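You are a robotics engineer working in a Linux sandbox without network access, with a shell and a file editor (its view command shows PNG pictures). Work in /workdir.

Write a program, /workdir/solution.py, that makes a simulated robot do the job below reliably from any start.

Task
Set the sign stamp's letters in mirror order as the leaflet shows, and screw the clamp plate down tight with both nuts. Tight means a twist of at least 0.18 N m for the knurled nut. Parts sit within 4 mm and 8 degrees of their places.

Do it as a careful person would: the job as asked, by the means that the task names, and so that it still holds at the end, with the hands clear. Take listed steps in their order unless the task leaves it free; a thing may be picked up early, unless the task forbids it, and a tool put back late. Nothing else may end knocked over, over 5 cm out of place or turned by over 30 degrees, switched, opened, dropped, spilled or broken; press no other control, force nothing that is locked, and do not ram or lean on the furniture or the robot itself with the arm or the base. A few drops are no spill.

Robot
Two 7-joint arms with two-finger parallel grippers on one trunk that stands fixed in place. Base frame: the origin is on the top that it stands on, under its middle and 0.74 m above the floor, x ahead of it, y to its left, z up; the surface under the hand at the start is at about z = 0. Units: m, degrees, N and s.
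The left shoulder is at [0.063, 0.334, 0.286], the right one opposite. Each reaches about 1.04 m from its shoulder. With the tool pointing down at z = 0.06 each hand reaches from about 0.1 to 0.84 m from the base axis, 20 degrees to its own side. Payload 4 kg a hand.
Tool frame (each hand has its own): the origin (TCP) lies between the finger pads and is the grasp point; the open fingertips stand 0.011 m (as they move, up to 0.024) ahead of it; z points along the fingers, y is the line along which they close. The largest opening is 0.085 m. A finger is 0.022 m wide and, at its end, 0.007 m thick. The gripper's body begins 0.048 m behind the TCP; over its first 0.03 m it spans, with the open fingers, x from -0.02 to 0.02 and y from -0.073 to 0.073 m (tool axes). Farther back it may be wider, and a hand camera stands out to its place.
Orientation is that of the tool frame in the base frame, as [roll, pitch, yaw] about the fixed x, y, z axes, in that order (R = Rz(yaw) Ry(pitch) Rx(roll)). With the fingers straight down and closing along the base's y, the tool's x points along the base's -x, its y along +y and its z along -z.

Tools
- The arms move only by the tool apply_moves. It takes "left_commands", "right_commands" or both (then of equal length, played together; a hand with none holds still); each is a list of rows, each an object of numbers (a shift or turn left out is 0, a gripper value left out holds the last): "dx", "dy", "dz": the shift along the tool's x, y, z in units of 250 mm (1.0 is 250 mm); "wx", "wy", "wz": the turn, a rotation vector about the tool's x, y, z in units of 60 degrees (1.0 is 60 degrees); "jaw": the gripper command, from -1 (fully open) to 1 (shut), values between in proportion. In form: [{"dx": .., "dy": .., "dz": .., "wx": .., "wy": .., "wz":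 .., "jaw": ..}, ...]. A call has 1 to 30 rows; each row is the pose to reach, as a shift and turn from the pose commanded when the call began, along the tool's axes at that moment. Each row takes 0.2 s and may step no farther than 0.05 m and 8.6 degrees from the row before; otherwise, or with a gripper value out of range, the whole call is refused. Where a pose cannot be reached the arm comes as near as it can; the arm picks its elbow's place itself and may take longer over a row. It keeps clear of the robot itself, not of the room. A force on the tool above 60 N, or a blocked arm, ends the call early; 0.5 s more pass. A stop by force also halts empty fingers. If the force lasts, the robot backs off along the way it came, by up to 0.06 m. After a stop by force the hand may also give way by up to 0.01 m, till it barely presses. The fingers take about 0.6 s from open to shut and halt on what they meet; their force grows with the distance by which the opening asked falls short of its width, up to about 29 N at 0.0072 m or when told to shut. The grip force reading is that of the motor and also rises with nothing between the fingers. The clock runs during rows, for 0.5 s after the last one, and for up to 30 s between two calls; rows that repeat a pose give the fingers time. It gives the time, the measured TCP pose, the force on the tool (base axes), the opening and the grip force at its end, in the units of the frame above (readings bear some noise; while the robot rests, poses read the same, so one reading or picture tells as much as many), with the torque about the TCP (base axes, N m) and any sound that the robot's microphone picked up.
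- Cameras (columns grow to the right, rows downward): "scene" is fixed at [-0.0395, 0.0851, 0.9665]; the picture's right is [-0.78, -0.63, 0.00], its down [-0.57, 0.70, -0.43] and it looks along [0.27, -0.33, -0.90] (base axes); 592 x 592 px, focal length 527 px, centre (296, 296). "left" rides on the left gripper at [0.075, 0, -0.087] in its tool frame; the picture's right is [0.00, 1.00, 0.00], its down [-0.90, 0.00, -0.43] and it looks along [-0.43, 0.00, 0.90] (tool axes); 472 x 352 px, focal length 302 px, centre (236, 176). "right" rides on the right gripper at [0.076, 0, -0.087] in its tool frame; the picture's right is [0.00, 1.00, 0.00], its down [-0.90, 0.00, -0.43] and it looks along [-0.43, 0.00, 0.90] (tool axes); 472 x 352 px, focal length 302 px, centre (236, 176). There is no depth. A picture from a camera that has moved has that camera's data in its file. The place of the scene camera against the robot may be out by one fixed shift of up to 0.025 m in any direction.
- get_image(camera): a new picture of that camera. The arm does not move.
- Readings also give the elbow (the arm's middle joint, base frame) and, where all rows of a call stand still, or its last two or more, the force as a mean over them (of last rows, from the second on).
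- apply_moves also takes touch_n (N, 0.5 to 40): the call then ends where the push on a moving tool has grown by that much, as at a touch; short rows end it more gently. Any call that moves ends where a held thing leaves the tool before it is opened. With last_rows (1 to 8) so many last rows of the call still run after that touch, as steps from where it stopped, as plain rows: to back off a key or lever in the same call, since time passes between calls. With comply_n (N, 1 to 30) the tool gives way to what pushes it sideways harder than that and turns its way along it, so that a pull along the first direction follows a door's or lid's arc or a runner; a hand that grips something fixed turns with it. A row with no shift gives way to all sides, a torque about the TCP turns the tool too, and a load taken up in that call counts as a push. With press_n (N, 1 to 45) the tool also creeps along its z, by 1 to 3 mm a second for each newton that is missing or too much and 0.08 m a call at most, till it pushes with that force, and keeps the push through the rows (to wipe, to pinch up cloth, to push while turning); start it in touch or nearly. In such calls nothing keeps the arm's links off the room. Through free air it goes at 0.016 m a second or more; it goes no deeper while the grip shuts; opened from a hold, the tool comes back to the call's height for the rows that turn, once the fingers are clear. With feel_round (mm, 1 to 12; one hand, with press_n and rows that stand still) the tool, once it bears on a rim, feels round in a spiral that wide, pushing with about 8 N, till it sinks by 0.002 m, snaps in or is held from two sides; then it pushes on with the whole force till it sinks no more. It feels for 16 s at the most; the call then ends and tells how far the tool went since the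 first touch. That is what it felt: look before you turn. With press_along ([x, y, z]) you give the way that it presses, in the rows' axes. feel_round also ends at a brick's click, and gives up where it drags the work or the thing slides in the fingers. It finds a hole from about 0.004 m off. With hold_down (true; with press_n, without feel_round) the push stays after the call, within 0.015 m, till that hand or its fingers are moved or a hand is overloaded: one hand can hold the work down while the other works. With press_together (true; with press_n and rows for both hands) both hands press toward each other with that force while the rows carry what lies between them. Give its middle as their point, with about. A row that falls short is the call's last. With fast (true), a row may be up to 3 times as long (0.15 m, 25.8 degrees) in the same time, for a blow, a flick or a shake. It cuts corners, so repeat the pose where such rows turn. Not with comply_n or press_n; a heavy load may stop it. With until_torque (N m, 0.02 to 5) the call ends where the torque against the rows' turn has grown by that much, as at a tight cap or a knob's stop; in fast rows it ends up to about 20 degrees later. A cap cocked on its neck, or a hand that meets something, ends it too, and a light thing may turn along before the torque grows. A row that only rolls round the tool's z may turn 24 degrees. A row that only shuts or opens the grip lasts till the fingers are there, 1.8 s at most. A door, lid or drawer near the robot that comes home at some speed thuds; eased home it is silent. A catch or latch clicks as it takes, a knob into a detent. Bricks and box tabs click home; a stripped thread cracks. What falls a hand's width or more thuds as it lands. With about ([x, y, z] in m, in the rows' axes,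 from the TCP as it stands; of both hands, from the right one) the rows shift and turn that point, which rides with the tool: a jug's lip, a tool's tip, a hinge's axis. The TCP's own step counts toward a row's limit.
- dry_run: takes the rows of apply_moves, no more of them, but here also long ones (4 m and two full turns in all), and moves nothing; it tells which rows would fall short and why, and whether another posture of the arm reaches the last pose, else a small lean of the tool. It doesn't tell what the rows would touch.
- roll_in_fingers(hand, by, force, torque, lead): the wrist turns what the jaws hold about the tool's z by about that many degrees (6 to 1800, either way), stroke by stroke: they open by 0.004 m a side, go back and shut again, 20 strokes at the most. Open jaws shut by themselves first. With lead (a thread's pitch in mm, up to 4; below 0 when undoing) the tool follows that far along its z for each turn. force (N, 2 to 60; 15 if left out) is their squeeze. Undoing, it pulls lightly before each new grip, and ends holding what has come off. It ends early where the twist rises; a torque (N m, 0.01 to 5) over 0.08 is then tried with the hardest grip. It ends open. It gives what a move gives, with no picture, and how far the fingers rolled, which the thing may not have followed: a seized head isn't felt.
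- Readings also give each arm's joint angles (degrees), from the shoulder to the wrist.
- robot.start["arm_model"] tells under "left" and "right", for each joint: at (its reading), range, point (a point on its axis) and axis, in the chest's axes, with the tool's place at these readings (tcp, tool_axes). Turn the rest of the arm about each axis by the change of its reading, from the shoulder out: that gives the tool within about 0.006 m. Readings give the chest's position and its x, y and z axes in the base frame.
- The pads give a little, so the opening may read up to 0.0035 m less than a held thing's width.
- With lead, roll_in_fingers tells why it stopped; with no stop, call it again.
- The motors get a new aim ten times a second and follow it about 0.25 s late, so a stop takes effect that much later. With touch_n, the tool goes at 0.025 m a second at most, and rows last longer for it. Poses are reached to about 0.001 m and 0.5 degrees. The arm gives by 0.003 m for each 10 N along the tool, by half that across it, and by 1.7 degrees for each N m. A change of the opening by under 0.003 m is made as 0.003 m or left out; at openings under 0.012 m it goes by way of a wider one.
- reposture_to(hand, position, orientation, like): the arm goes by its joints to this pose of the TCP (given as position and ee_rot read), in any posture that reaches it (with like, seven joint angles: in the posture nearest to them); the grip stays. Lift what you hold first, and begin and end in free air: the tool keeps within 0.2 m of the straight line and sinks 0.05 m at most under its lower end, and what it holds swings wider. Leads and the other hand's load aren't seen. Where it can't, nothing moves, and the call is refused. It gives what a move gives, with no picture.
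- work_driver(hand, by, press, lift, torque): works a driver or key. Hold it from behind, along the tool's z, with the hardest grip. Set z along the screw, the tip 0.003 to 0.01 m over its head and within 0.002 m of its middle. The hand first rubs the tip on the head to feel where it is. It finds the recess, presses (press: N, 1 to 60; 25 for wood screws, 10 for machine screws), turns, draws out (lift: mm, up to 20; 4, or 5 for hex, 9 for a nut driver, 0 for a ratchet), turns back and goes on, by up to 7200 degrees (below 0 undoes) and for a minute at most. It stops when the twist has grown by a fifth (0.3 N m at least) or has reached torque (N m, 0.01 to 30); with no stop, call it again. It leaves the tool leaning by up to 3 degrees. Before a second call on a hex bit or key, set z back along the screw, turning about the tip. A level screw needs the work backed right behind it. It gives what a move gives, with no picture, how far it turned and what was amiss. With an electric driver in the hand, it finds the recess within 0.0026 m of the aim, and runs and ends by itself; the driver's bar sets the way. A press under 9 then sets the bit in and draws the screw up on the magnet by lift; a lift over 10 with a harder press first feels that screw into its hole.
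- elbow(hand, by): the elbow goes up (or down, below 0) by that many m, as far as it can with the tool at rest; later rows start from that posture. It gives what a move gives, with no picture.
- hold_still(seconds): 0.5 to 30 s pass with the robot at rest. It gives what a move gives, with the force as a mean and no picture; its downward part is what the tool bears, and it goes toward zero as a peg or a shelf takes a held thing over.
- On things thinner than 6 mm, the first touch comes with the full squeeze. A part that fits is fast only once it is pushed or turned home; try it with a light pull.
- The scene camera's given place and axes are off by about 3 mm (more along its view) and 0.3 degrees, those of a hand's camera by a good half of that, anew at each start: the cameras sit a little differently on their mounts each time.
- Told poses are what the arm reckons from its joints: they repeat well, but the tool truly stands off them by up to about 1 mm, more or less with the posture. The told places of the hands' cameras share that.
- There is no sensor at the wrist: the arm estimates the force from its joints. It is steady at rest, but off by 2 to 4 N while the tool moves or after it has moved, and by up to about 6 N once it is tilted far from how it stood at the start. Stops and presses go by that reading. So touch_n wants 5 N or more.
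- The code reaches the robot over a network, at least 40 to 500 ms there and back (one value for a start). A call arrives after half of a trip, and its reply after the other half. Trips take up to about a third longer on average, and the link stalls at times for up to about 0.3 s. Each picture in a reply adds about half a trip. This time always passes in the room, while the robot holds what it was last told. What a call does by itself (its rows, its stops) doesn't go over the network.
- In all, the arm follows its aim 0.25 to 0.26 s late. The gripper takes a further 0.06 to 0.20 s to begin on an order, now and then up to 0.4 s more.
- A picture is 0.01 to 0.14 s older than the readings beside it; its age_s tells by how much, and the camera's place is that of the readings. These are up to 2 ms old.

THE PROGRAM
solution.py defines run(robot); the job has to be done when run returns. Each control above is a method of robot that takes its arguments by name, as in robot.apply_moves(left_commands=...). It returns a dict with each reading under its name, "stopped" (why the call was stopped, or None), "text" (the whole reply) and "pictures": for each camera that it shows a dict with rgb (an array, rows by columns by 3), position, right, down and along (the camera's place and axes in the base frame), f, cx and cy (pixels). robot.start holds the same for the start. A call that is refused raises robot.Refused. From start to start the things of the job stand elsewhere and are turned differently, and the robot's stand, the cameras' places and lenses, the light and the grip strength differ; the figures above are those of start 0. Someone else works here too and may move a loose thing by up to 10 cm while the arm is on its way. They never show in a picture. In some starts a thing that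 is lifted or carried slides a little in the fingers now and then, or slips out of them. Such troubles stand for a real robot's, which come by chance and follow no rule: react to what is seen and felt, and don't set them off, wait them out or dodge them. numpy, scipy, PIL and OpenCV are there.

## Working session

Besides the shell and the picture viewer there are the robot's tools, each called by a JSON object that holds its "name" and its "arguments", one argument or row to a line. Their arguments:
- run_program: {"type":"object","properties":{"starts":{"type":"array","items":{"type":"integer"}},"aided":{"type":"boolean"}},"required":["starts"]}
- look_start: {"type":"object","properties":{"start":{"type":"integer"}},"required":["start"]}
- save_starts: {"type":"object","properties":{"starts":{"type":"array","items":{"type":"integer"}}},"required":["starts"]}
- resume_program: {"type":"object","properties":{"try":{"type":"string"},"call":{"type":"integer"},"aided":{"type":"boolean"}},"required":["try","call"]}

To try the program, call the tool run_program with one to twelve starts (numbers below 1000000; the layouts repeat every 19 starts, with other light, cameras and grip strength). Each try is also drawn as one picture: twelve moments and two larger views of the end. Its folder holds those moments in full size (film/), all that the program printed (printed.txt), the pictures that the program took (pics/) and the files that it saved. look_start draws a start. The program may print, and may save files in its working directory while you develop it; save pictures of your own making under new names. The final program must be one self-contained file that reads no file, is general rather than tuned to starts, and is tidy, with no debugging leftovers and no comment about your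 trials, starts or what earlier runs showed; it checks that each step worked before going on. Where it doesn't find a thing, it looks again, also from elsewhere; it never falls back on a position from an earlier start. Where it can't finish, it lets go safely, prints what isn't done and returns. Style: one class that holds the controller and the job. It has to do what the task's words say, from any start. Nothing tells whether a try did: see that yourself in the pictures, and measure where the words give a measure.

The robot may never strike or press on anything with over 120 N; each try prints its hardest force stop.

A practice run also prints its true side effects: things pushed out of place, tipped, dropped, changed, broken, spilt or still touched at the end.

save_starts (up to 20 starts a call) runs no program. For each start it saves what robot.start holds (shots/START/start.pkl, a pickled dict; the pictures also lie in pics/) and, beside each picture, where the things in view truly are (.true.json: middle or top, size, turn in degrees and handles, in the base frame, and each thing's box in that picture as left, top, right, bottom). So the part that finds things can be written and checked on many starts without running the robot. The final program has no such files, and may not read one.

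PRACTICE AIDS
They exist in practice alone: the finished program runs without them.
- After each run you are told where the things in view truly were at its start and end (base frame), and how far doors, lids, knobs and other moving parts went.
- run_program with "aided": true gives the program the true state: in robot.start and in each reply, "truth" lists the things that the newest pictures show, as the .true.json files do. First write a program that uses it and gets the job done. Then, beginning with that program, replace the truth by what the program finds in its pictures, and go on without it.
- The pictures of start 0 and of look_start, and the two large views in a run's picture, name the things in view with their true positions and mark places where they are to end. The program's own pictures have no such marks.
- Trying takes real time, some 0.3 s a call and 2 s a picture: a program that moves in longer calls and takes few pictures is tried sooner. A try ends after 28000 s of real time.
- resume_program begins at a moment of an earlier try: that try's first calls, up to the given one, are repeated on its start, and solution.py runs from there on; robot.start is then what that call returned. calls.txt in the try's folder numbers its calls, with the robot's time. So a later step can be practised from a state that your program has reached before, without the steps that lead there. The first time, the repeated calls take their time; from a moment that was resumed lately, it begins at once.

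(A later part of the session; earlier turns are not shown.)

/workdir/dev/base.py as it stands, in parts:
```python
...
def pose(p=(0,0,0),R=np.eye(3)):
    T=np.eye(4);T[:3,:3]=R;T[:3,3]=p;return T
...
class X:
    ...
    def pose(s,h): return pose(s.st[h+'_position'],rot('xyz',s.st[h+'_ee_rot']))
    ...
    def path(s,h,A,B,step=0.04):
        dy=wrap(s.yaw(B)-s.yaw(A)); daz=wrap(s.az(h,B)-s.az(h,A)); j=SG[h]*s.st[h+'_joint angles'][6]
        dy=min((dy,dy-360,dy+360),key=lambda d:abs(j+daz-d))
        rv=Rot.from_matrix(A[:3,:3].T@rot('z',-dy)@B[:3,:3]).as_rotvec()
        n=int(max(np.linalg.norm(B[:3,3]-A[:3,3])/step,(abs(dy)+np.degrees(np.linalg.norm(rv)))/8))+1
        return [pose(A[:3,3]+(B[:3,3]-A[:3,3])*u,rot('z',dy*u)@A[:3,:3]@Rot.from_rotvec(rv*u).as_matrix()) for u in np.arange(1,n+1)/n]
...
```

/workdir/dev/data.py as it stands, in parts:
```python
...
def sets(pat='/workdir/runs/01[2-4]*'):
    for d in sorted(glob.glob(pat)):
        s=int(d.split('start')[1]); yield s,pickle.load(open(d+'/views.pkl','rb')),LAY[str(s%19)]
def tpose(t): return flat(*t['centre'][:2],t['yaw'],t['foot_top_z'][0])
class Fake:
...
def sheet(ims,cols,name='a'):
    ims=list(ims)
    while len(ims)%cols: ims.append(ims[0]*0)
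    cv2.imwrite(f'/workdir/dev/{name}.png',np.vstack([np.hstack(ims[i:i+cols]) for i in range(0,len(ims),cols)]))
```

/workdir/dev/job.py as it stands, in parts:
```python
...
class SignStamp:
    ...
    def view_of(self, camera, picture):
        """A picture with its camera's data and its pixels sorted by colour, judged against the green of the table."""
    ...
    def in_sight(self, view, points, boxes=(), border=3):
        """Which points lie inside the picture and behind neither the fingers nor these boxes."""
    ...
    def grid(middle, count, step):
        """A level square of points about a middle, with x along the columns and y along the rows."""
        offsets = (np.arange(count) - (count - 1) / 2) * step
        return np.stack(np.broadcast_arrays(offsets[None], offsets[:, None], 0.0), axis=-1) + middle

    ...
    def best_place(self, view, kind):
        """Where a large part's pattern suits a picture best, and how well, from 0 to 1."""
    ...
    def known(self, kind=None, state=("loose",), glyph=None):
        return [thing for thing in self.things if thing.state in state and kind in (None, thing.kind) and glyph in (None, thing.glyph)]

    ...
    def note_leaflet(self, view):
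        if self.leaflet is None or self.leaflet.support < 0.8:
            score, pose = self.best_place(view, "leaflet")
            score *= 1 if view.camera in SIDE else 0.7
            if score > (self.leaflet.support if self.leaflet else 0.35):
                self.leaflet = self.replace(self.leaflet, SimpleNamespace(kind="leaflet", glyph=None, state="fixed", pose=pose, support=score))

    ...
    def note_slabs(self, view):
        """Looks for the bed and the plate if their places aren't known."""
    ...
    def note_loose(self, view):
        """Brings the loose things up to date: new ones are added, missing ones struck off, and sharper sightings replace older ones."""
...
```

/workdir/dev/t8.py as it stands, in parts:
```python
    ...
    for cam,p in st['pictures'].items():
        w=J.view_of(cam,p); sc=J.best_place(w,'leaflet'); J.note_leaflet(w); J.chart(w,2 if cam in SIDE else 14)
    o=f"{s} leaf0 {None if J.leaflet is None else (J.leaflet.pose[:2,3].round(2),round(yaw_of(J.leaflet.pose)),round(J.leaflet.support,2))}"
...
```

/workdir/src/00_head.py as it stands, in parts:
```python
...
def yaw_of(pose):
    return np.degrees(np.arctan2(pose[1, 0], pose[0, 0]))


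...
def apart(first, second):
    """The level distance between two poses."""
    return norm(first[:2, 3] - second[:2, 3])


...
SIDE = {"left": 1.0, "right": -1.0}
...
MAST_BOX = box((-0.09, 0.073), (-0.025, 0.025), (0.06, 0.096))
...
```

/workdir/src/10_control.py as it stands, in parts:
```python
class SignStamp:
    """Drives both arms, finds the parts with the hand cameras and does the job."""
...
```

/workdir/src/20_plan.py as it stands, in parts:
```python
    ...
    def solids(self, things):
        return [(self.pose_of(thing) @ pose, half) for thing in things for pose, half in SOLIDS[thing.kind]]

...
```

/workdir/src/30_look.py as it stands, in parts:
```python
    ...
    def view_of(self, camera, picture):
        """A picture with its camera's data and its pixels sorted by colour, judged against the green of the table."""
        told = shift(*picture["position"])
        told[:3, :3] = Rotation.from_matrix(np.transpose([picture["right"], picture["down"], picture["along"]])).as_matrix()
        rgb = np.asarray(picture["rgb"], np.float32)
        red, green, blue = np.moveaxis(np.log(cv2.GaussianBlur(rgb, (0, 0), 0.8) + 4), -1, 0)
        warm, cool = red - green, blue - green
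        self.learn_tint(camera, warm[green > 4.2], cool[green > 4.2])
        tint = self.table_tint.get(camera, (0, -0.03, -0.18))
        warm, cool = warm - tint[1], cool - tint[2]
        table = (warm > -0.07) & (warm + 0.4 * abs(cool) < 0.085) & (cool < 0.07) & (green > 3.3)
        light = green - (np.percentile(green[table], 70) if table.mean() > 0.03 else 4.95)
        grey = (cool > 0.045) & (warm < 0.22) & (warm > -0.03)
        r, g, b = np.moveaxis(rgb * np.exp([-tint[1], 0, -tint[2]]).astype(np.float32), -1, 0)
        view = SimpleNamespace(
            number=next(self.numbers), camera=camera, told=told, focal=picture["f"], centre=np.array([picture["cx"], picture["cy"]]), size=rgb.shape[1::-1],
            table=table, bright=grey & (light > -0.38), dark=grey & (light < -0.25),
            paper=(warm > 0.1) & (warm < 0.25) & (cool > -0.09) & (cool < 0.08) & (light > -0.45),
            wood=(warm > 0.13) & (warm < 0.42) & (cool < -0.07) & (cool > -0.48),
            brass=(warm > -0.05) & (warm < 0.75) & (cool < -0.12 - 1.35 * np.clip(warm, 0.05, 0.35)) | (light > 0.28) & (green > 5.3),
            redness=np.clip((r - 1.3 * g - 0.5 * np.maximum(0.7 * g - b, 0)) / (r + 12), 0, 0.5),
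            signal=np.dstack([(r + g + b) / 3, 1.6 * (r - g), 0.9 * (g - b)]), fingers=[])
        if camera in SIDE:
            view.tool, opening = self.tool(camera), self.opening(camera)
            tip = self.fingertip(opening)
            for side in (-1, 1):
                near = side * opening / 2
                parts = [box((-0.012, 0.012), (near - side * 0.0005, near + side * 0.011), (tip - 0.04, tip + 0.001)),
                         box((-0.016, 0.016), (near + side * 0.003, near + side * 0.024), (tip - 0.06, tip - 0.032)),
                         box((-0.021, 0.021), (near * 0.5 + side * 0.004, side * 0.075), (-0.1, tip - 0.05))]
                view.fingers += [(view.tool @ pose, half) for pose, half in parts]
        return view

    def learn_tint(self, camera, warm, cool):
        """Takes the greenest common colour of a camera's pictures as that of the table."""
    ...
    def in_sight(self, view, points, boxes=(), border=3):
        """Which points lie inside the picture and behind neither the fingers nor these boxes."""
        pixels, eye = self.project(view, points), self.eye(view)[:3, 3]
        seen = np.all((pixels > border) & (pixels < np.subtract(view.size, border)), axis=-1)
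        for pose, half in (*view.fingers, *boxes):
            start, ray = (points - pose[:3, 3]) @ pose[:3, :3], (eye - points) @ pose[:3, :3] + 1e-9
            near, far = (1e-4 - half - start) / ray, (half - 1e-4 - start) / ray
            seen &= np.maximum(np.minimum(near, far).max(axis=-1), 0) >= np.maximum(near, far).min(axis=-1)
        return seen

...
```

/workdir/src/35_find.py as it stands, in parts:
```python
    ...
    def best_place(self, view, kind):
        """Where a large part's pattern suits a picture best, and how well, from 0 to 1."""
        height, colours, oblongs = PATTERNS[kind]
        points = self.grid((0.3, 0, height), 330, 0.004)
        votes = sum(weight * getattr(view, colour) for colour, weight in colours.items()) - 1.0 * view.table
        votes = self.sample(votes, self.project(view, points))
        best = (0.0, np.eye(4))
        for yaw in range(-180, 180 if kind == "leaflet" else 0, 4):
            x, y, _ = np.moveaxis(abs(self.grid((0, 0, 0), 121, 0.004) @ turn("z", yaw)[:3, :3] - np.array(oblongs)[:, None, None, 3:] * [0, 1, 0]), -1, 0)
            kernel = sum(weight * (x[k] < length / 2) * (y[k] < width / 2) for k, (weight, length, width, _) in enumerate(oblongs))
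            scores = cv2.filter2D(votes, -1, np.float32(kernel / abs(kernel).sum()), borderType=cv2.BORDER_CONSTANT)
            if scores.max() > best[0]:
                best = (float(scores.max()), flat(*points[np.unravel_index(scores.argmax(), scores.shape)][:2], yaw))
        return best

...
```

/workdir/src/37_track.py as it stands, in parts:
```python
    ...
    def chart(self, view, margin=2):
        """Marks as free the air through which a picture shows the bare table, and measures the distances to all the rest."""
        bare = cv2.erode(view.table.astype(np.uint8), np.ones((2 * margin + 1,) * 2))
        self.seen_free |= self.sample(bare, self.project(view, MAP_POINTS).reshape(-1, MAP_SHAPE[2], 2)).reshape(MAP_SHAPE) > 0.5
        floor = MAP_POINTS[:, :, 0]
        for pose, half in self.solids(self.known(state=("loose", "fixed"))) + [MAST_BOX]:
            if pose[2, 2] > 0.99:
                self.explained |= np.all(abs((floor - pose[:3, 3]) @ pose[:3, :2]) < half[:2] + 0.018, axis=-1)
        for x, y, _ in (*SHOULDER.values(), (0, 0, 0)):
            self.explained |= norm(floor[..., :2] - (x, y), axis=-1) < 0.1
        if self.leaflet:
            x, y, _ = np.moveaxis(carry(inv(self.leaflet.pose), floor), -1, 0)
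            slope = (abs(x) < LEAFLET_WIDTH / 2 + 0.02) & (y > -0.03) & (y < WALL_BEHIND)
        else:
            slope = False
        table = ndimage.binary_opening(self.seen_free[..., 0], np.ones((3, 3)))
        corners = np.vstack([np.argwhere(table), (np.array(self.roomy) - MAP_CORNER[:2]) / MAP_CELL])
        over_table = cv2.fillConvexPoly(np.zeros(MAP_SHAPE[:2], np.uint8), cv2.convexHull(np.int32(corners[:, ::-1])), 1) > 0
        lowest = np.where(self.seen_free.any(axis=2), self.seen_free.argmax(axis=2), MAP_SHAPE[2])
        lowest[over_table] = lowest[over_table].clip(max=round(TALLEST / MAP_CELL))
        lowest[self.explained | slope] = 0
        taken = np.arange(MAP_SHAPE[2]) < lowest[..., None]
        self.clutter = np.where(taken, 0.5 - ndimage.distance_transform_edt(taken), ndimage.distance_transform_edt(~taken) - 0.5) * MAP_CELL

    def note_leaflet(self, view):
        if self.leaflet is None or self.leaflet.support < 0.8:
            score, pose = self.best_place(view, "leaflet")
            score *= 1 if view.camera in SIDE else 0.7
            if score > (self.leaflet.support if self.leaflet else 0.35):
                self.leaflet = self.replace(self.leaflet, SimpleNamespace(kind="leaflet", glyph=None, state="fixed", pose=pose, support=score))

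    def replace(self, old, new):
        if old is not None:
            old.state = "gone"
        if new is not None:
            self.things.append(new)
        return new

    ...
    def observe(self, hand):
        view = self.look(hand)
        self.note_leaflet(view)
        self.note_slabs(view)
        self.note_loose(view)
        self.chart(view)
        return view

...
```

View /workdir/dev/a.png

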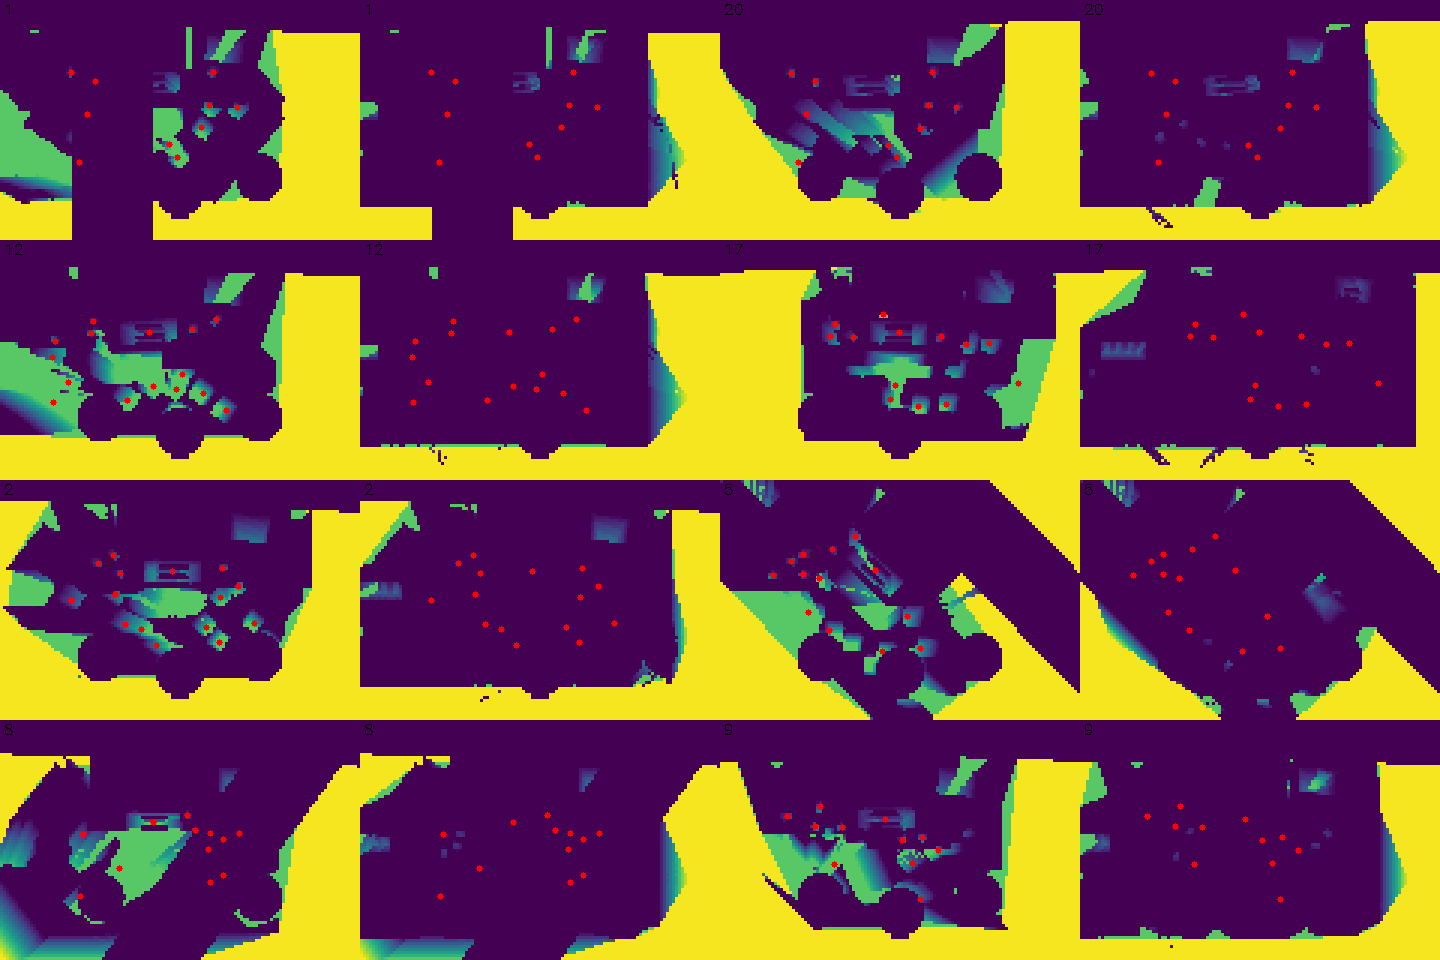

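```bash
cd /workdir/dev && cat > t9.py <<'EOF'
from data import *
R=[]
for s in range(39):
    st=pickle.load(open(f'/workdir/shots/{s}/start.pkl','rb')); J=SignStamp(Fake(st))
    tr=[t for f in glob.glob(f'/workdir/shots/{s}/pics/*.true.json') for t in (lambda d:d if isinstance(d,list) else d.get('things',[]))(json.load(open(f))) if t['name']=='leaflet' and t['size'][0]>.4]
    o=[]
    for cam,p in st['pictures'].items():
        w=J.view_of(cam,p); sc,T=J.best_place(w,'leaflet'); o.append('%s %.2f (%.2f %.2f %d) tb %.2f'%(cam[0],sc,*T[:2,3],yaw_of(T),w.table.mean()))
    print(s,' | '.join(o))
EOF
python t9.py; cat > t10.py <<'EOF'
from data import *
for s,V,L in sets():
    if s not in(1,9,8): continue
    J=SignStamp(Fake(V[0]['state'])); st=pickle.load(open(f'/workdir/shots/{s}/start.pkl','rb')); J.state=st
    for cam,p in st['pictures'].items():
        w=J.view_of(cam,p); J.note_leaflet(w)
    for v in V:
        if v['tag']!='survey': continue
        J.state=v['state']; w=J.view_of(v['hand'],v); J.note_leaflet(w); J.note_slabs(w); J.note_loose(w)
        print(s,v['hand'],len(J.known()),[(t.kind,t.glyph) for t in J.things if t.state=='gone'],np.round(J.table_tint[v['hand']],2),round(J.best_place(w,'plate')[0],2))
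EOF
python t10.py
```

```text
0 s 0.91 (0.53 -0.17 -88) tb 0.38 | r 0.61 (0.51 -0.27 -88) tb 0.49 | l 0.79 (0.51 -0.13 -88) tb 0.31
1 s 0.77 (0.52 0.16 -92) tb 0.49 | r 0.61 (0.67 -0.05 0) tb 0.50 | l 0.66 (0.52 0.20 -88) tb 0.54
2 s 0.86 (0.54 0.05 -92) tb 0.50 | r 0.54 (0.53 -0.19 -88) tb 0.52 | l 0.87 (0.53 0.04 -92) tb 0.45
3 s 0.83 (0.46 0.01 -92) tb 0.57 | r 0.51 (0.48 -0.29 -84) tb 0.57 | l 0.82 (0.47 -0.00 -92) tb 0.18
4 s 0.79 (0.61 0.35 -124) tb 0.33 | r 0.44 (0.52 -0.60 -180) tb 0.51 | l 0.83 (0.51 -0.04 -88) tb 0.47
5 s 0.88 (0.46 -0.01 -136) tb 0.45 | r 0.89 (0.46 0.02 -136) tb 0.34 | l 0.62 (0.57 0.66 0) tb 0.79
6 s 0.87 (0.51 -0.00 -92) tb 0.46 | r 0.52 (0.50 -0.19 -92) tb 0.52 | l 0.82 (0.51 0.01 -92) tb 0.43
7 s 0.81 (0.51 0.01 -88) tb 0.31 | r 0.44 (0.58 -0.18 0) tb 0.41 | l 0.84 (0.53 0.02 -88) tb 0.42
8 s 0.61 (0.29 0.18 144) tb 0.31 | r 0.49 (0.69 -0.19 -88) tb 0.42 | l 0.90 (0.47 0.15 -92) tb 0.32
9 s 0.80 (0.49 0.10 -92) tb 0.33 | r 0.75 (0.48 0.08 -88) tb 0.48 | l 0.60 (0.48 0.23 -92) tb 0.52
10 s 0.84 (0.50 -0.07 -92) tb 0.51 | r 0.42 (0.54 -0.51 -96) tb 0.48 | l 0.78 (0.51 -0.06 -96) tb 0.29
11 s 0.83 (0.52 0.05 -88) tb 0.49 | r 0.65 (0.52 -0.05 -92) tb 0.53 | l 0.76 (0.52 0.08 -88) tb 0.46
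12 s 0.80 (0.52 0.21 -92) tb 0.38 | r 0.80 (0.51 0.20 -92) tb 0.51 | l 0.52 (0.50 0.66 0) tb 0.61
13 s 0.84 (0.51 0.02 -88) tb 0.46 | r 0.57 (0.53 -0.20 -88) tb 0.53 | l 0.82 (0.53 0.03 -88) tb 0.48
14 s 0.84 (0.52 0.03 -92) tb 0.45 | r 0.53 (0.54 -0.20 0) tb 0.47 | l 0.83 (0.52 0.02 -92) tb 0.45
15 s 0.88 (0.51 0.03 -88) tb 0.47 | r 0.44 (0.58 -0.60 -180) tb 0.34 | l 0.91 (0.50 0.04 -88) tb 0.19
16 s 0.95 (0.46 -0.04 -92) tb 0.54 | r 0.51 (0.44 -0.66 -180) tb 0.52 | l 0.88 (0.46 -0.05 -92) tb 0.13
17 s 0.67 (0.53 -0.05 -88) tb 0.52 | r 0.41 (0.53 -0.51 -96) tb 0.43 | l 0.75 (0.52 -0.03 -92) tb 0.49
18 s 0.88 (0.50 0.17 -92) tb 0.54 | r 0.48 (0.67 -0.16 80) tb 0.57 | l 0.88 (0.51 0.16 -92) tb 0.44
19 s 0.87 (0.51 -0.17 -88) tb 0.37 | r 0.61 (0.51 -0.30 -88) tb 0.50 | l 0.84 (0.51 -0.17 -88) tb 0.45
20 s 0.75 (0.53 0.14 -88) tb 0.45 | r 0.64 (0.52 0.16 -88) tb 0.50 | l 0.58 (0.52 0.21 -88) tb 0.53
21 s 0.81 (0.52 0.02 -92) tb 0.46 | r 0.59 (0.53 -0.16 -88) tb 0.48 | l 0.84 (0.53 0.04 -92) tb 0.47
22 s 0.73 (0.57 0.39 -128) tb 0.12 | r 0.46 (0.44 -0.40 88) tb 0.40 | l 0.80 (0.47 0.00 -92) tb 0.36
23 s 0.83 (0.53 -0.03 -88) tb 0.37 | r 0.46 (0.51 -0.60 -180) tb 0.34 | l 0.83 (0.51 -0.04 -88) tb 0.23
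24 s 0.92 (0.44 0.01 -136) tb 0.55 | r 0.89 (0.46 0.02 -136) tb 0.32 | l 0.61 (0.57 0.66 0) tb 0.77
25 s 0.90 (0.51 -0.01 -92) tb 0.53 | r 0.46 (0.40 -0.37 88) tb 0.40 | l 0.87 (0.51 0.01 -92) tb 0.41
26 s 0.65 (0.16 -0.46 108) tb 0.38 | r 0.42 (0.65 -0.36 84) tb 0.40 | l 0.79 (0.52 0.02 -88) tb 0.12
27 s 0.91 (0.48 0.14 -92) tb 0.46 | r 0.46 (0.38 -0.27 92) tb 0.47 | l 0.93 (0.47 0.14 -92) tb 0.33
28 s 0.81 (0.46 0.11 -92) tb 0.47 | r 0.66 (0.48 -0.10 -88) tb 0.41 | l 0.48 (0.48 0.31 -92) tb 0.51
29 s 0.81 (0.53 -0.07 -96) tb 0.41 | r 0.43 (0.36 -0.43 92) tb 0.49 | l 0.81 (0.51 -0.09 -92) tb 0.26
30 s 0.78 (0.52 0.04 -88) tb 0.48 | r 0.67 (0.52 -0.03 -92) tb 0.51 | l 0.83 (0.52 0.07 -92) tb 0.43
31 s 0.87 (0.50 0.21 -92) tb 0.48 | r 0.81 (0.51 0.15 -92) tb 0.52 | l 0.51 (0.52 0.40 -92) tb 0.54
32 s 0.73 (0.68 0.41 124) tb 0.05 | r 0.53 (0.53 -0.23 -84) tb 0.61 | l 0.85 (0.52 0.02 -88) tb 0.47
33 s 0.88 (0.51 0.03 -92) tb 0.42 | r 0.55 (0.53 -0.21 -84) tb 0.48 | l 0.88 (0.51 0.02 -92) tb 0.42
34 s 0.74 (0.60 0.37 -128) tb 0.14 | r 0.47 (0.54 -0.60 -180) tb 0.43 | l 0.89 (0.51 0.03 -88) tb 0.22
35 s 0.93 (0.47 -0.07 -92) tb 0.53 | r 0.49 (0.46 -0.66 -180) tb 0.49 | l 0.91 (0.46 -0.05 -92) tb 0.42
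36 s 0.68 (0.15 -0.43 112) tb 0.42 | r 0.51 (0.50 -0.65 -180) tb 0.60 | l 0.78 (0.52 -0.03 -92) tb 0.26
37 s 0.81 (0.51 0.18 -92) tb 0.55 | r 0.47 (0.69 -0.05 -4) tb 0.50 | l 0.87 (0.51 0.16 -92) tb 0.43
38 s 0.90 (0.51 -0.18 -88) tb 0.40 | r 0.42 (0.59 -0.66 -180) tb 0.55 | l 0.80 (0.51 -0.13 -88) tb 0.35
1 left 2 [('leaflet', None), ('leaflet', None)] [120125.       -0.02     -0.17] 0.34
1 left 4 [('leaflet', None), ('leaflet', None)] [120125.       -0.02     -0.17] 0.22
1 right 9 [('leaflet', None), ('leaflet', None)] [108023.       -0.04     -0.18] 0.33
1 right 10 [('leaflet', None), ('leaflet', None)] [108023.       -0.04     -0.18] 0.45
1 right 10 [('leaflet', None), ('leaflet', None)] [108023.       -0.04     -0.18] 0.39
1 right 10 [('leaflet', None), ('leaflet', None)] [108023.       -0.04     -0.18] 0.29
1 right 10 [('leaflet', None), ('leaflet', None)] [108023.       -0.04     -0.18] 0.33
8 left 3 [('leaflet', None), ('leaflet', None)] [95371.      -0.02    -0.15] 0.8
8 left 5 [('leaflet', None), ('leaflet', None)] [95371.      -0.02    -0.15] 0.79
8 left 5 [('leaflet', None), ('leaflet', None)] [95371.      -0.02    -0.15] 0.81
8 left 5 [('leaflet', None), ('leaflet', None)] [117813.       -0.02     -0.14] 0.42
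8 left 7 [('leaflet', None), ('leaflet', None)] [117813.       -0.02     -0.14] 0.24
8 right 12 [('leaflet', None), ('leaflet', None)] [97591.      -0.04    -0.15] 0.33
8 right 12 [('leaflet', None), ('leaflet', None)] [97591.      -0.04    -0.15] 0.69
8 right 12 [('leaflet', None), ('leaflet', None)] [97591.      -0.04    -0.15] 0.32
8 right 12 [('leaflet', None), ('leaflet', None)] [97591.      -0.04    -0.15] 0.23
8 right 12 [('leaflet', None), ('leaflet', None)] [97591.      -0.04    -0.15] 0.29
9 left 6 [('leaflet', None)] [95666.      -0.03    -0.19] 0.72
9 left 6 [('leaflet', None), ('leaflet', None)] [95666.      -0.03    -0.19] 0.89
9 left 6 [('leaflet', None), ('leaflet', None)] [95666.      -0.03    -0.19] 0.82
9 left 9 [('leaflet', None), ('leaflet', None)] [124781.       -0.03     -0.2 ] 0.33
9 left 9 [('leaflet', None), ('leaflet', None)] [124781.       -0.03     -0.2 ] 0.26
9 right 11 [('leaflet', None), ('leaflet', None)] [105494.      -0.      -0.2] 0.37
9 right 11 [('leaflet', None), ('leaflet', None)] [105494.      -0.      -0.2] 0.82
9 right 11 [('leaflet', None), ('leaflet', None)] [105494.      -0.      -0.2] 0.48
9 right 11 [('leaflet', None), ('leaflet', None)] [105494.      -0.      -0.2] 0.31
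9 right 11 [('leaflet', None), ('leaflet', None)] [105494.      -0.      -0.2] 0.32
```

```bash
cd /workdir/dev && cat > t10.py <<'EOF'
from data import *
ims=[]
for s,V,L in sets():
    if s not in(9,8,17): continue
    J=SignStamp(Fake(V[0]['state'])); st=pickle.load(open(f'/workdir/shots/{s}/start.pkl','rb')); J.state=st; W=[]
    for cam,p in st['pictures'].items():
        w=J.view_of(cam,p); J.note_leaflet(w)
    for v in V:
        if v['tag']!='survey': continue
        J.state=v['state']; w=J.view_of(v['hand'],v); J.note_leaflet(w); J.note_slabs(w); J.note_loose(w); W.append(w); w.rgb=v['rgb']
    for t in L:
        if 'stamp' in t['name'] and min(apart(th.pose,tpose(t)) for th in J.known())>.012:
            P=J.grid(np.r_[t['centre'][:2],.036],2,.013)
            print(s,t['name'],t['centre'],[(i,bool(J.in_sight(w,P,J.solids(J.known(state=('fixed',)))).all())) for i,w in enumerate(W) if J.in_sight(w,P).all()])
for s in (4,22,26,32,34,36,8,17):
    st=pickle.load(open(f'/workdir/shots/{s}/start.pkl','rb')); J=SignStamp(Fake(st)); p=st['pictures']['scene']; w=J.view_of('scene',p); im=p['rgb'][...,::-1].copy(); im[w.table]=im[w.table]//2+np.uint8([0,120,0]); im[w.paper]=im[w.paper]//2+np.uint8([120,0,0]); ims.append(cv2.resize(im,(380,380))); print(s,np.round(J.table_tint['scene'],2))
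sheet(ims,4)
EOF
python t10.py
```

```text
17 letter i stamp [0.265, 0.19, 0.019] [(1, False), (2, False), (6, False)]
17 letter g stamp [0.257, -0.229, 0.019] [(1, False), (6, False), (7, False)]
8 letter f stamp [0.246, 0.4, 0.019] [(2, False), (3, False)]
8 letter a stamp [0.327, 0.331, 0.019] [(2, False), (3, False)]
8 letter i stamp [0.276, 0.348, 0.019] [(2, False), (3, False)]
9 letter s stamp [0.277, -0.234, 0.019] [(1, False), (6, False), (7, False)]
9 letter r stamp [0.326, -0.285, 0.019] [(7, False)]
9 letter i stamp [0.339, 0.29, 0.019] [(2, False)]
9 letter f stamp [0.23, 0.354, 0.019] [(2, False), (3, False)]
4 [107251.       -0.06     -0.2 ]
22 [35190.      -0.03    -0.23]
26 [122031.       -0.       -0.21]
32 [13755.       0.01    -0.11]
34 [43146.      -0.03    -0.2 ]
36 [134367.       -0.03     -0.21]
8 [100180.       -0.05     -0.14]
17 [158010.       -0.01     -0.19]
```

View /workdir/dev/a.png

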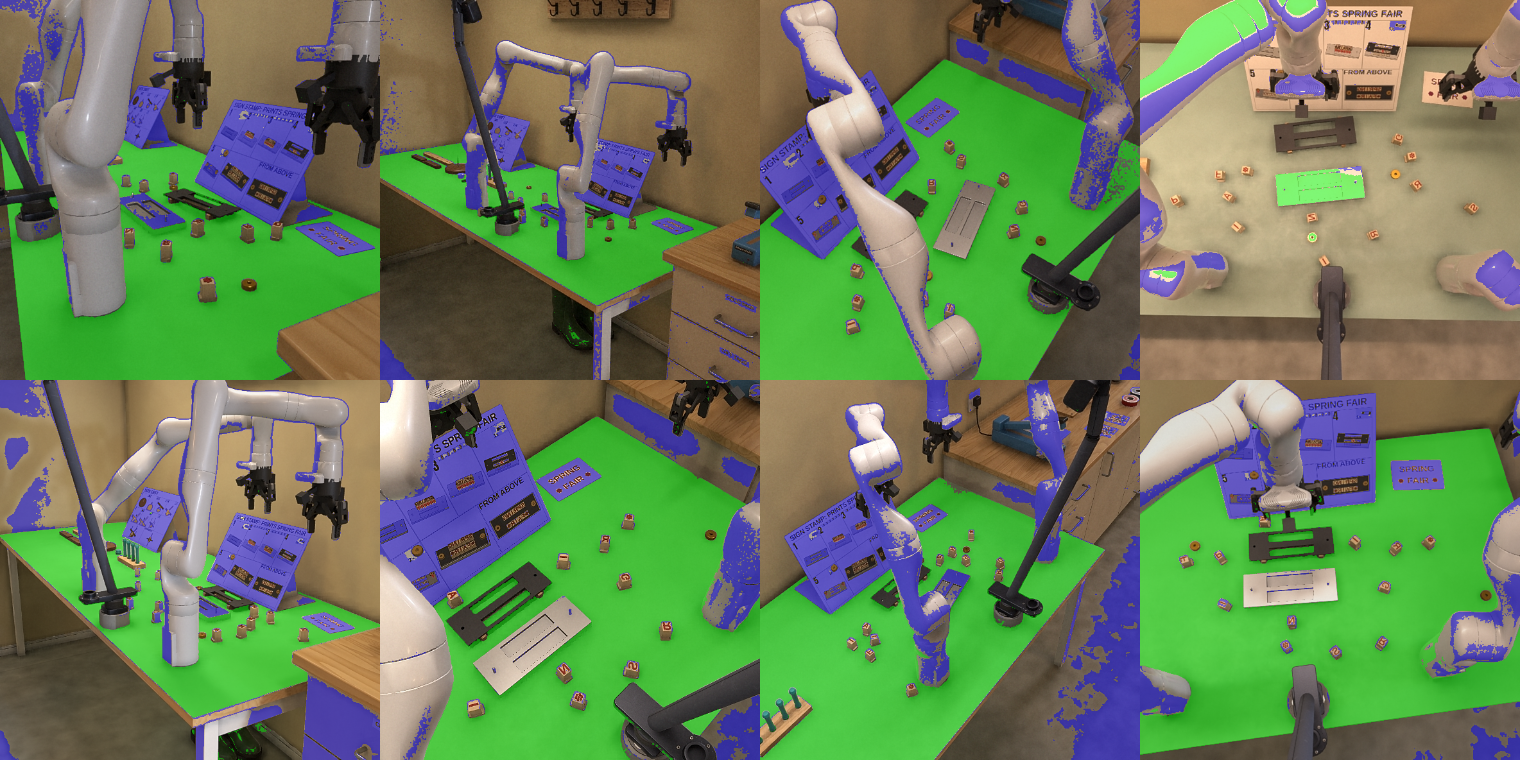

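```bash
cd /workdir && cat > dev/ed.py <<'EOF'
H,C,P,L,F,T,G,JB='src/00_head.py','src/10_control.py','src/20_plan.py','src/30_look.py','src/35_find.py','src/37_track.py','src/40_grasp.py','src/50_job.py'
def sub(f,a,b,n=1):
    s=open(f).read(); assert a in s,(f,a); open(f,'w').write(s.replace(a,b) if n==0 else s.replace(a,b,n))
def between(f,a,b,new):
    s=open(f).read(); i=s.index(a); j=s.index(b,i+1) if b else len(s); open(f,'w').write(s[:i]+new+s[j:])
EOF
python - <<'EOF'
import sys; sys.path.insert(0,'dev')
from ed import *
sub(L,"seen &= np.maximum(np.minimum(near, far).max(axis=-1), 0) >= np.maximum(near, far).min(axis=-1)","seen &= np.minimum(near, far).max(axis=-1).clip(min=0) >= np.maximum(near, far).min(axis=-1).clip(max=1)")
sub(L,"self.learn_tint(camera, warm[green > 4.2], cool[green > 4.2])","lit = (green > 4.2) & (np.maximum(red, green) < 5.45)\n        self.learn_tint(camera, warm[lit], cool[lit])")
between(F,"            kernel = sum(","            if scores.max()","""            kernel = sum(weight * (x[k] < length / 2) * (y[k] < width / 2) for k, (weight, length, width, _) in enumerate(oblongs))
            inside, around = (cv2.filter2D(votes, -1, np.float32(part / part.sum()), borderType=cv2.BORDER_CONSTANT) for part in (kernel > 0, kernel < 0))
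            scores = np.sqrt(inside.clip(min=0) * (-around).clip(min=0))
""")
sub(T,"""        for pose, half in self.solids(self.known(state=("loose", "fixed"))) + [MAST_BOX]:
            if pose[2, 2] > 0.99:
                self.explained |= np.all(abs((floor - pose[:3, 3]) @ pose[:3, :2]) < half[:2] + 0.018, axis=-1)
""","""        for pose, half in self.solids([thing for thing in self.known(state=("loose", "fixed")) if thing is not self.leaflet]) + [MAST_BOX]:
            self.explained |= np.all(abs((floor - pose[:3, 3] * [1, 1, 0]) @ pose[:3, :3]) < half + 0.018, axis=-1)
""")
sub(T,"            score *= 1 if view.camera in SIDE else 0.7\n","")
sub(T,"self.leaflet.support < 0.8","self.leaflet.support < 0.85")
sub(T,"if self.leaflet else 0.35","if self.leaflet else 0.5")
sub(T,"""            self.note_leaflet(view)
            self.chart(view, 2 if""","""            if camera in SIDE:
                self.note_leaflet(view)
            self.chart(view, 2 if""")
EOF
bash dev/build.sh; cd dev; sed -i "s/sc=J.best_place(w,'leaflet'); J.note_leaflet(w)/cam in SIDE and J.note_leaflet(w)/" t8.py; python t8.py | sed 's/np.float64//g'; sed -i "s/sc,T=J.best_place(w,'leaflet'); o.append('%s %.2f (%.2f %.2f %d) tb %.2f'%(cam\[0\],sc,\*T\[:2,3\],yaw_of(T),w.table.mean()))/sc,T=J.best_place(w,'leaflet') if cam!='scene' else (0,0); o.append('%s %.2f (%.2f %.2f %d)'%(cam[0],sc,*T[:2,3],yaw_of(T)) if sc>.3 else '%.2f'%w.table.mean())/" t9.py; python t9.py | paste - - | cut -c1-200
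```

```text
1 leaf0 (array([0.53, 0.16]), -88, 0.65) -> [0.526 0.158] -88 0.65 cpu 10.0
  bed ((0.4), (-0.5), 0.99) plate None ['A', 'F', 'G', 'I', 'I', 'N', 'P', 'R', 'R', 'S', 'd', 'd'] 2 maxerr 0.0033
20 leaf0 (array([0.52, 0.16]), -88, 0.65) -> [0.518 0.158] -88 0.65 cpu 10.1
  bed ((2.8), (-0.3), 0.98) plate None ['A', 'F', 'G', 'I', 'I', 'N', 'P', 'R', 'R', 'S', 'd', 'd'] 2 maxerr 0.0031
12 leaf0 (array([0.51, 0.2 ]), -92, 0.81) -> [0.51  0.194] -92 0.93 cpu 5.9
  bed ((3.3), (-0.2), 0.79) plate ((6.0), (-0.4), 0.84) ['A', 'F', 'G', 'I', 'I', 'N', 'P', 'R', 'R', 'S', 'd', 'd'] 2 maxerr 0.006
17 leaf0 (array([ 0.52, -0.03]), -92, 0.76) -> [ 0.518 -0.034] -92 0.76 cpu 9.7
  bed ((3.7), (0.1), 0.94) plate ((1.9), (0.2), 0.99) ['A', 'F', 'G', 'I', 'I', 'N', 'P', 'R', 'R', 'S', 'd', 'd'] 2 maxerr 0.0028
2 leaf0 (array([0.53, 0.04]), -92, 0.86) -> [0.526 0.038] -92 0.86 cpu 3.7
  bed ((2.9), (-0.5), 0.89) plate ((3.3), (0.4), 0.99) ['A', 'F', 'G', 'I', 'I', 'N', 'P', 'R', 'R', 'S', 'd', 'd'] 2 maxerr 0.0036
5 leaf0 (array([0.46, 0.02]), -136, 0.9) -> [0.462 0.022] -136 0.9 cpu 2.8
  bed ((2.0), (0.2), 0.99) plate ((1.6), (-0.6), 0.92) ['A', 'F', 'G', 'I', 'I', 'N', 'P', 'R', 'R', 'S', 'd', 'd'] 2 maxerr 0.0028
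8 leaf0 (array([0.47, 0.15]), -92, 0.91) -> [0.47 0.15] -92 0.91 cpu 3.5
  bed ((0.9), (-0.1), 0.99) plate ((2.0), (-0.0), 0.93) ['A', 'F', 'G', 'I', 'I', 'N', 'P', 'R', 'R', 'S', 'd', 'd'] 2 maxerr 0.0036
9 leaf0 (array([0.48, 0.09]), -92, 0.76) -> [0.474 0.11 ] -92 0.8 cpu 9.5
  bed ((4.1), (-0.0), 0.97) plate ((4.5), (0.4), 0.88) ['A', 'F', 'G', 'I', 'I', 'N', 'P', 'R', 'R', 'S', 'd', 'd'] 2 maxerr 0.0045
0 0.38 | r 0.57 (0.51 -0.17 -88) | l 0.79 (0.51 -0.17 -88)	1 0.49 | r 0.60 (0.71 -0.05 0) | l 0.65 (0.53 0.16 -88)
2 0.50 | r 0.50 (0.54 -0.17 -84) | l 0.86 (0.53 0.04 -92)	3 0.57 | r 0.42 (0.49 -0.26 -84) | l 0.82 (0.47 0.00 -92)
4 0.33 | r 0.34 (0.55 -0.23 -96) | l 0.83 (0.51 -0.04 -88)	5 0.45 | r 0.90 (0.46 0.02 -136) | 0.79
6 0.46 | r 0.48 (0.51 0.00 -92) | l 0.82 (0.51 0.01 -92)	7 0.31 | r 0.33 (0.74 -0.17 0) | l 0.85 (0.53 0.03 -88)
8 0.31 | r 0.43 (0.51 -0.10 -96) | l 0.91 (0.47 0.15 -92)	9 0.33 | r 0.76 (0.48 0.09 -92) | l 0.57 (0.47 0.09 -92)
10 0.51 | r 0.31 (0.56 -0.30 -96) | l 0.78 (0.51 -0.07 -92)	11 0.49 | r 0.63 (0.52 0.05 -92) | l 0.74 (0.52 0.08 -88)
12 0.38 | r 0.81 (0.51 0.20 -92) | l 0.36 (0.65 0.34 152)	13 0.46 | r 0.49 (0.54 -0.21 -84) | l 0.83 (0.53 0.03 -88)
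14 0.45 | r 0.48 (0.53 -0.17 -84) | l 0.84 (0.52 0.03 -92)	15 0.47 | 0.34 | l 0.90 (0.50 0.04 -88)
16 0.54 | r 0.35 (0.48 -0.31 -84) | l 0.89 (0.46 -0.05 -92)	17 0.52 | r 0.33 (0.56 -0.25 -96) | l 0.76 (0.52 -0.03 -92)
18 0.54 | r 0.37 (0.67 -0.16 80) | l 0.88 (0.51 0.16 -92)	19 0.37 | r 0.58 (0.51 -0.17 -88) | l 0.85 (0.51 -0.17 -88)
20 0.45 | r 0.65 (0.52 0.16 -88) | l 0.56 (0.52 0.17 -88)	21 0.46 | r 0.53 (0.53 -0.15 -88) | l 0.85 (0.53 0.04 -92)
22 0.12 | r 0.36 (0.68 -0.22 0) | l 0.79 (0.47 -0.00 -92)	23 0.37 | r 0.33 (0.66 -0.22 84) | l 0.83 (0.51 -0.04 -88)
24 0.55 | r 0.90 (0.46 0.02 -136) | 0.77	25 0.53 | r 0.42 (0.56 -0.21 -96) | l 0.88 (0.51 0.01 -92)
26 0.38 | r 0.34 (0.56 -0.22 -96) | l 0.77 (0.53 0.06 -92)	27 0.46 | r 0.37 (0.51 -0.11 -96) | l 0.92 (0.47 0.14 -92)
28 0.47 | r 0.64 (0.48 0.08 -92) | l 0.43 (0.48 0.10 -92)	29 0.41 | r 0.41 (0.67 -0.32 80) | l 0.82 (0.51 -0.09 -92)
30 0.48 | r 0.65 (0.53 0.06 -92) | l 0.82 (0.52 0.07 -92)	31 0.48 | r 0.78 (0.52 0.20 -92) | l 0.44 (0.51 0.19 -92)
32 0.47 | r 0.48 (0.54 -0.21 -84) | l 0.86 (0.52 0.02 -88)	33 0.42 | r 0.51 (0.53 -0.16 -84) | l 0.86 (0.51 0.01 -92)
34 0.14 | r 0.35 (0.67 -0.22 76) | l 0.90 (0.51 0.03 -88)	35 0.53 | r 0.40 (0.62 -0.32 80) | l 0.92 (0.46 -0.05 -92)
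36 0.42 | r 0.31 (0.66 -0.29 84) | l 0.79 (0.52 -0.03 -92)	37 0.55 | r 0.45 (0.70 -0.05 -4) | l 0.87 (0.51 0.16 -92)
38 0.40 | r 0.38 (0.66 -0.39 84) | l 0.79 (0.51 -0.13 -88)	
```

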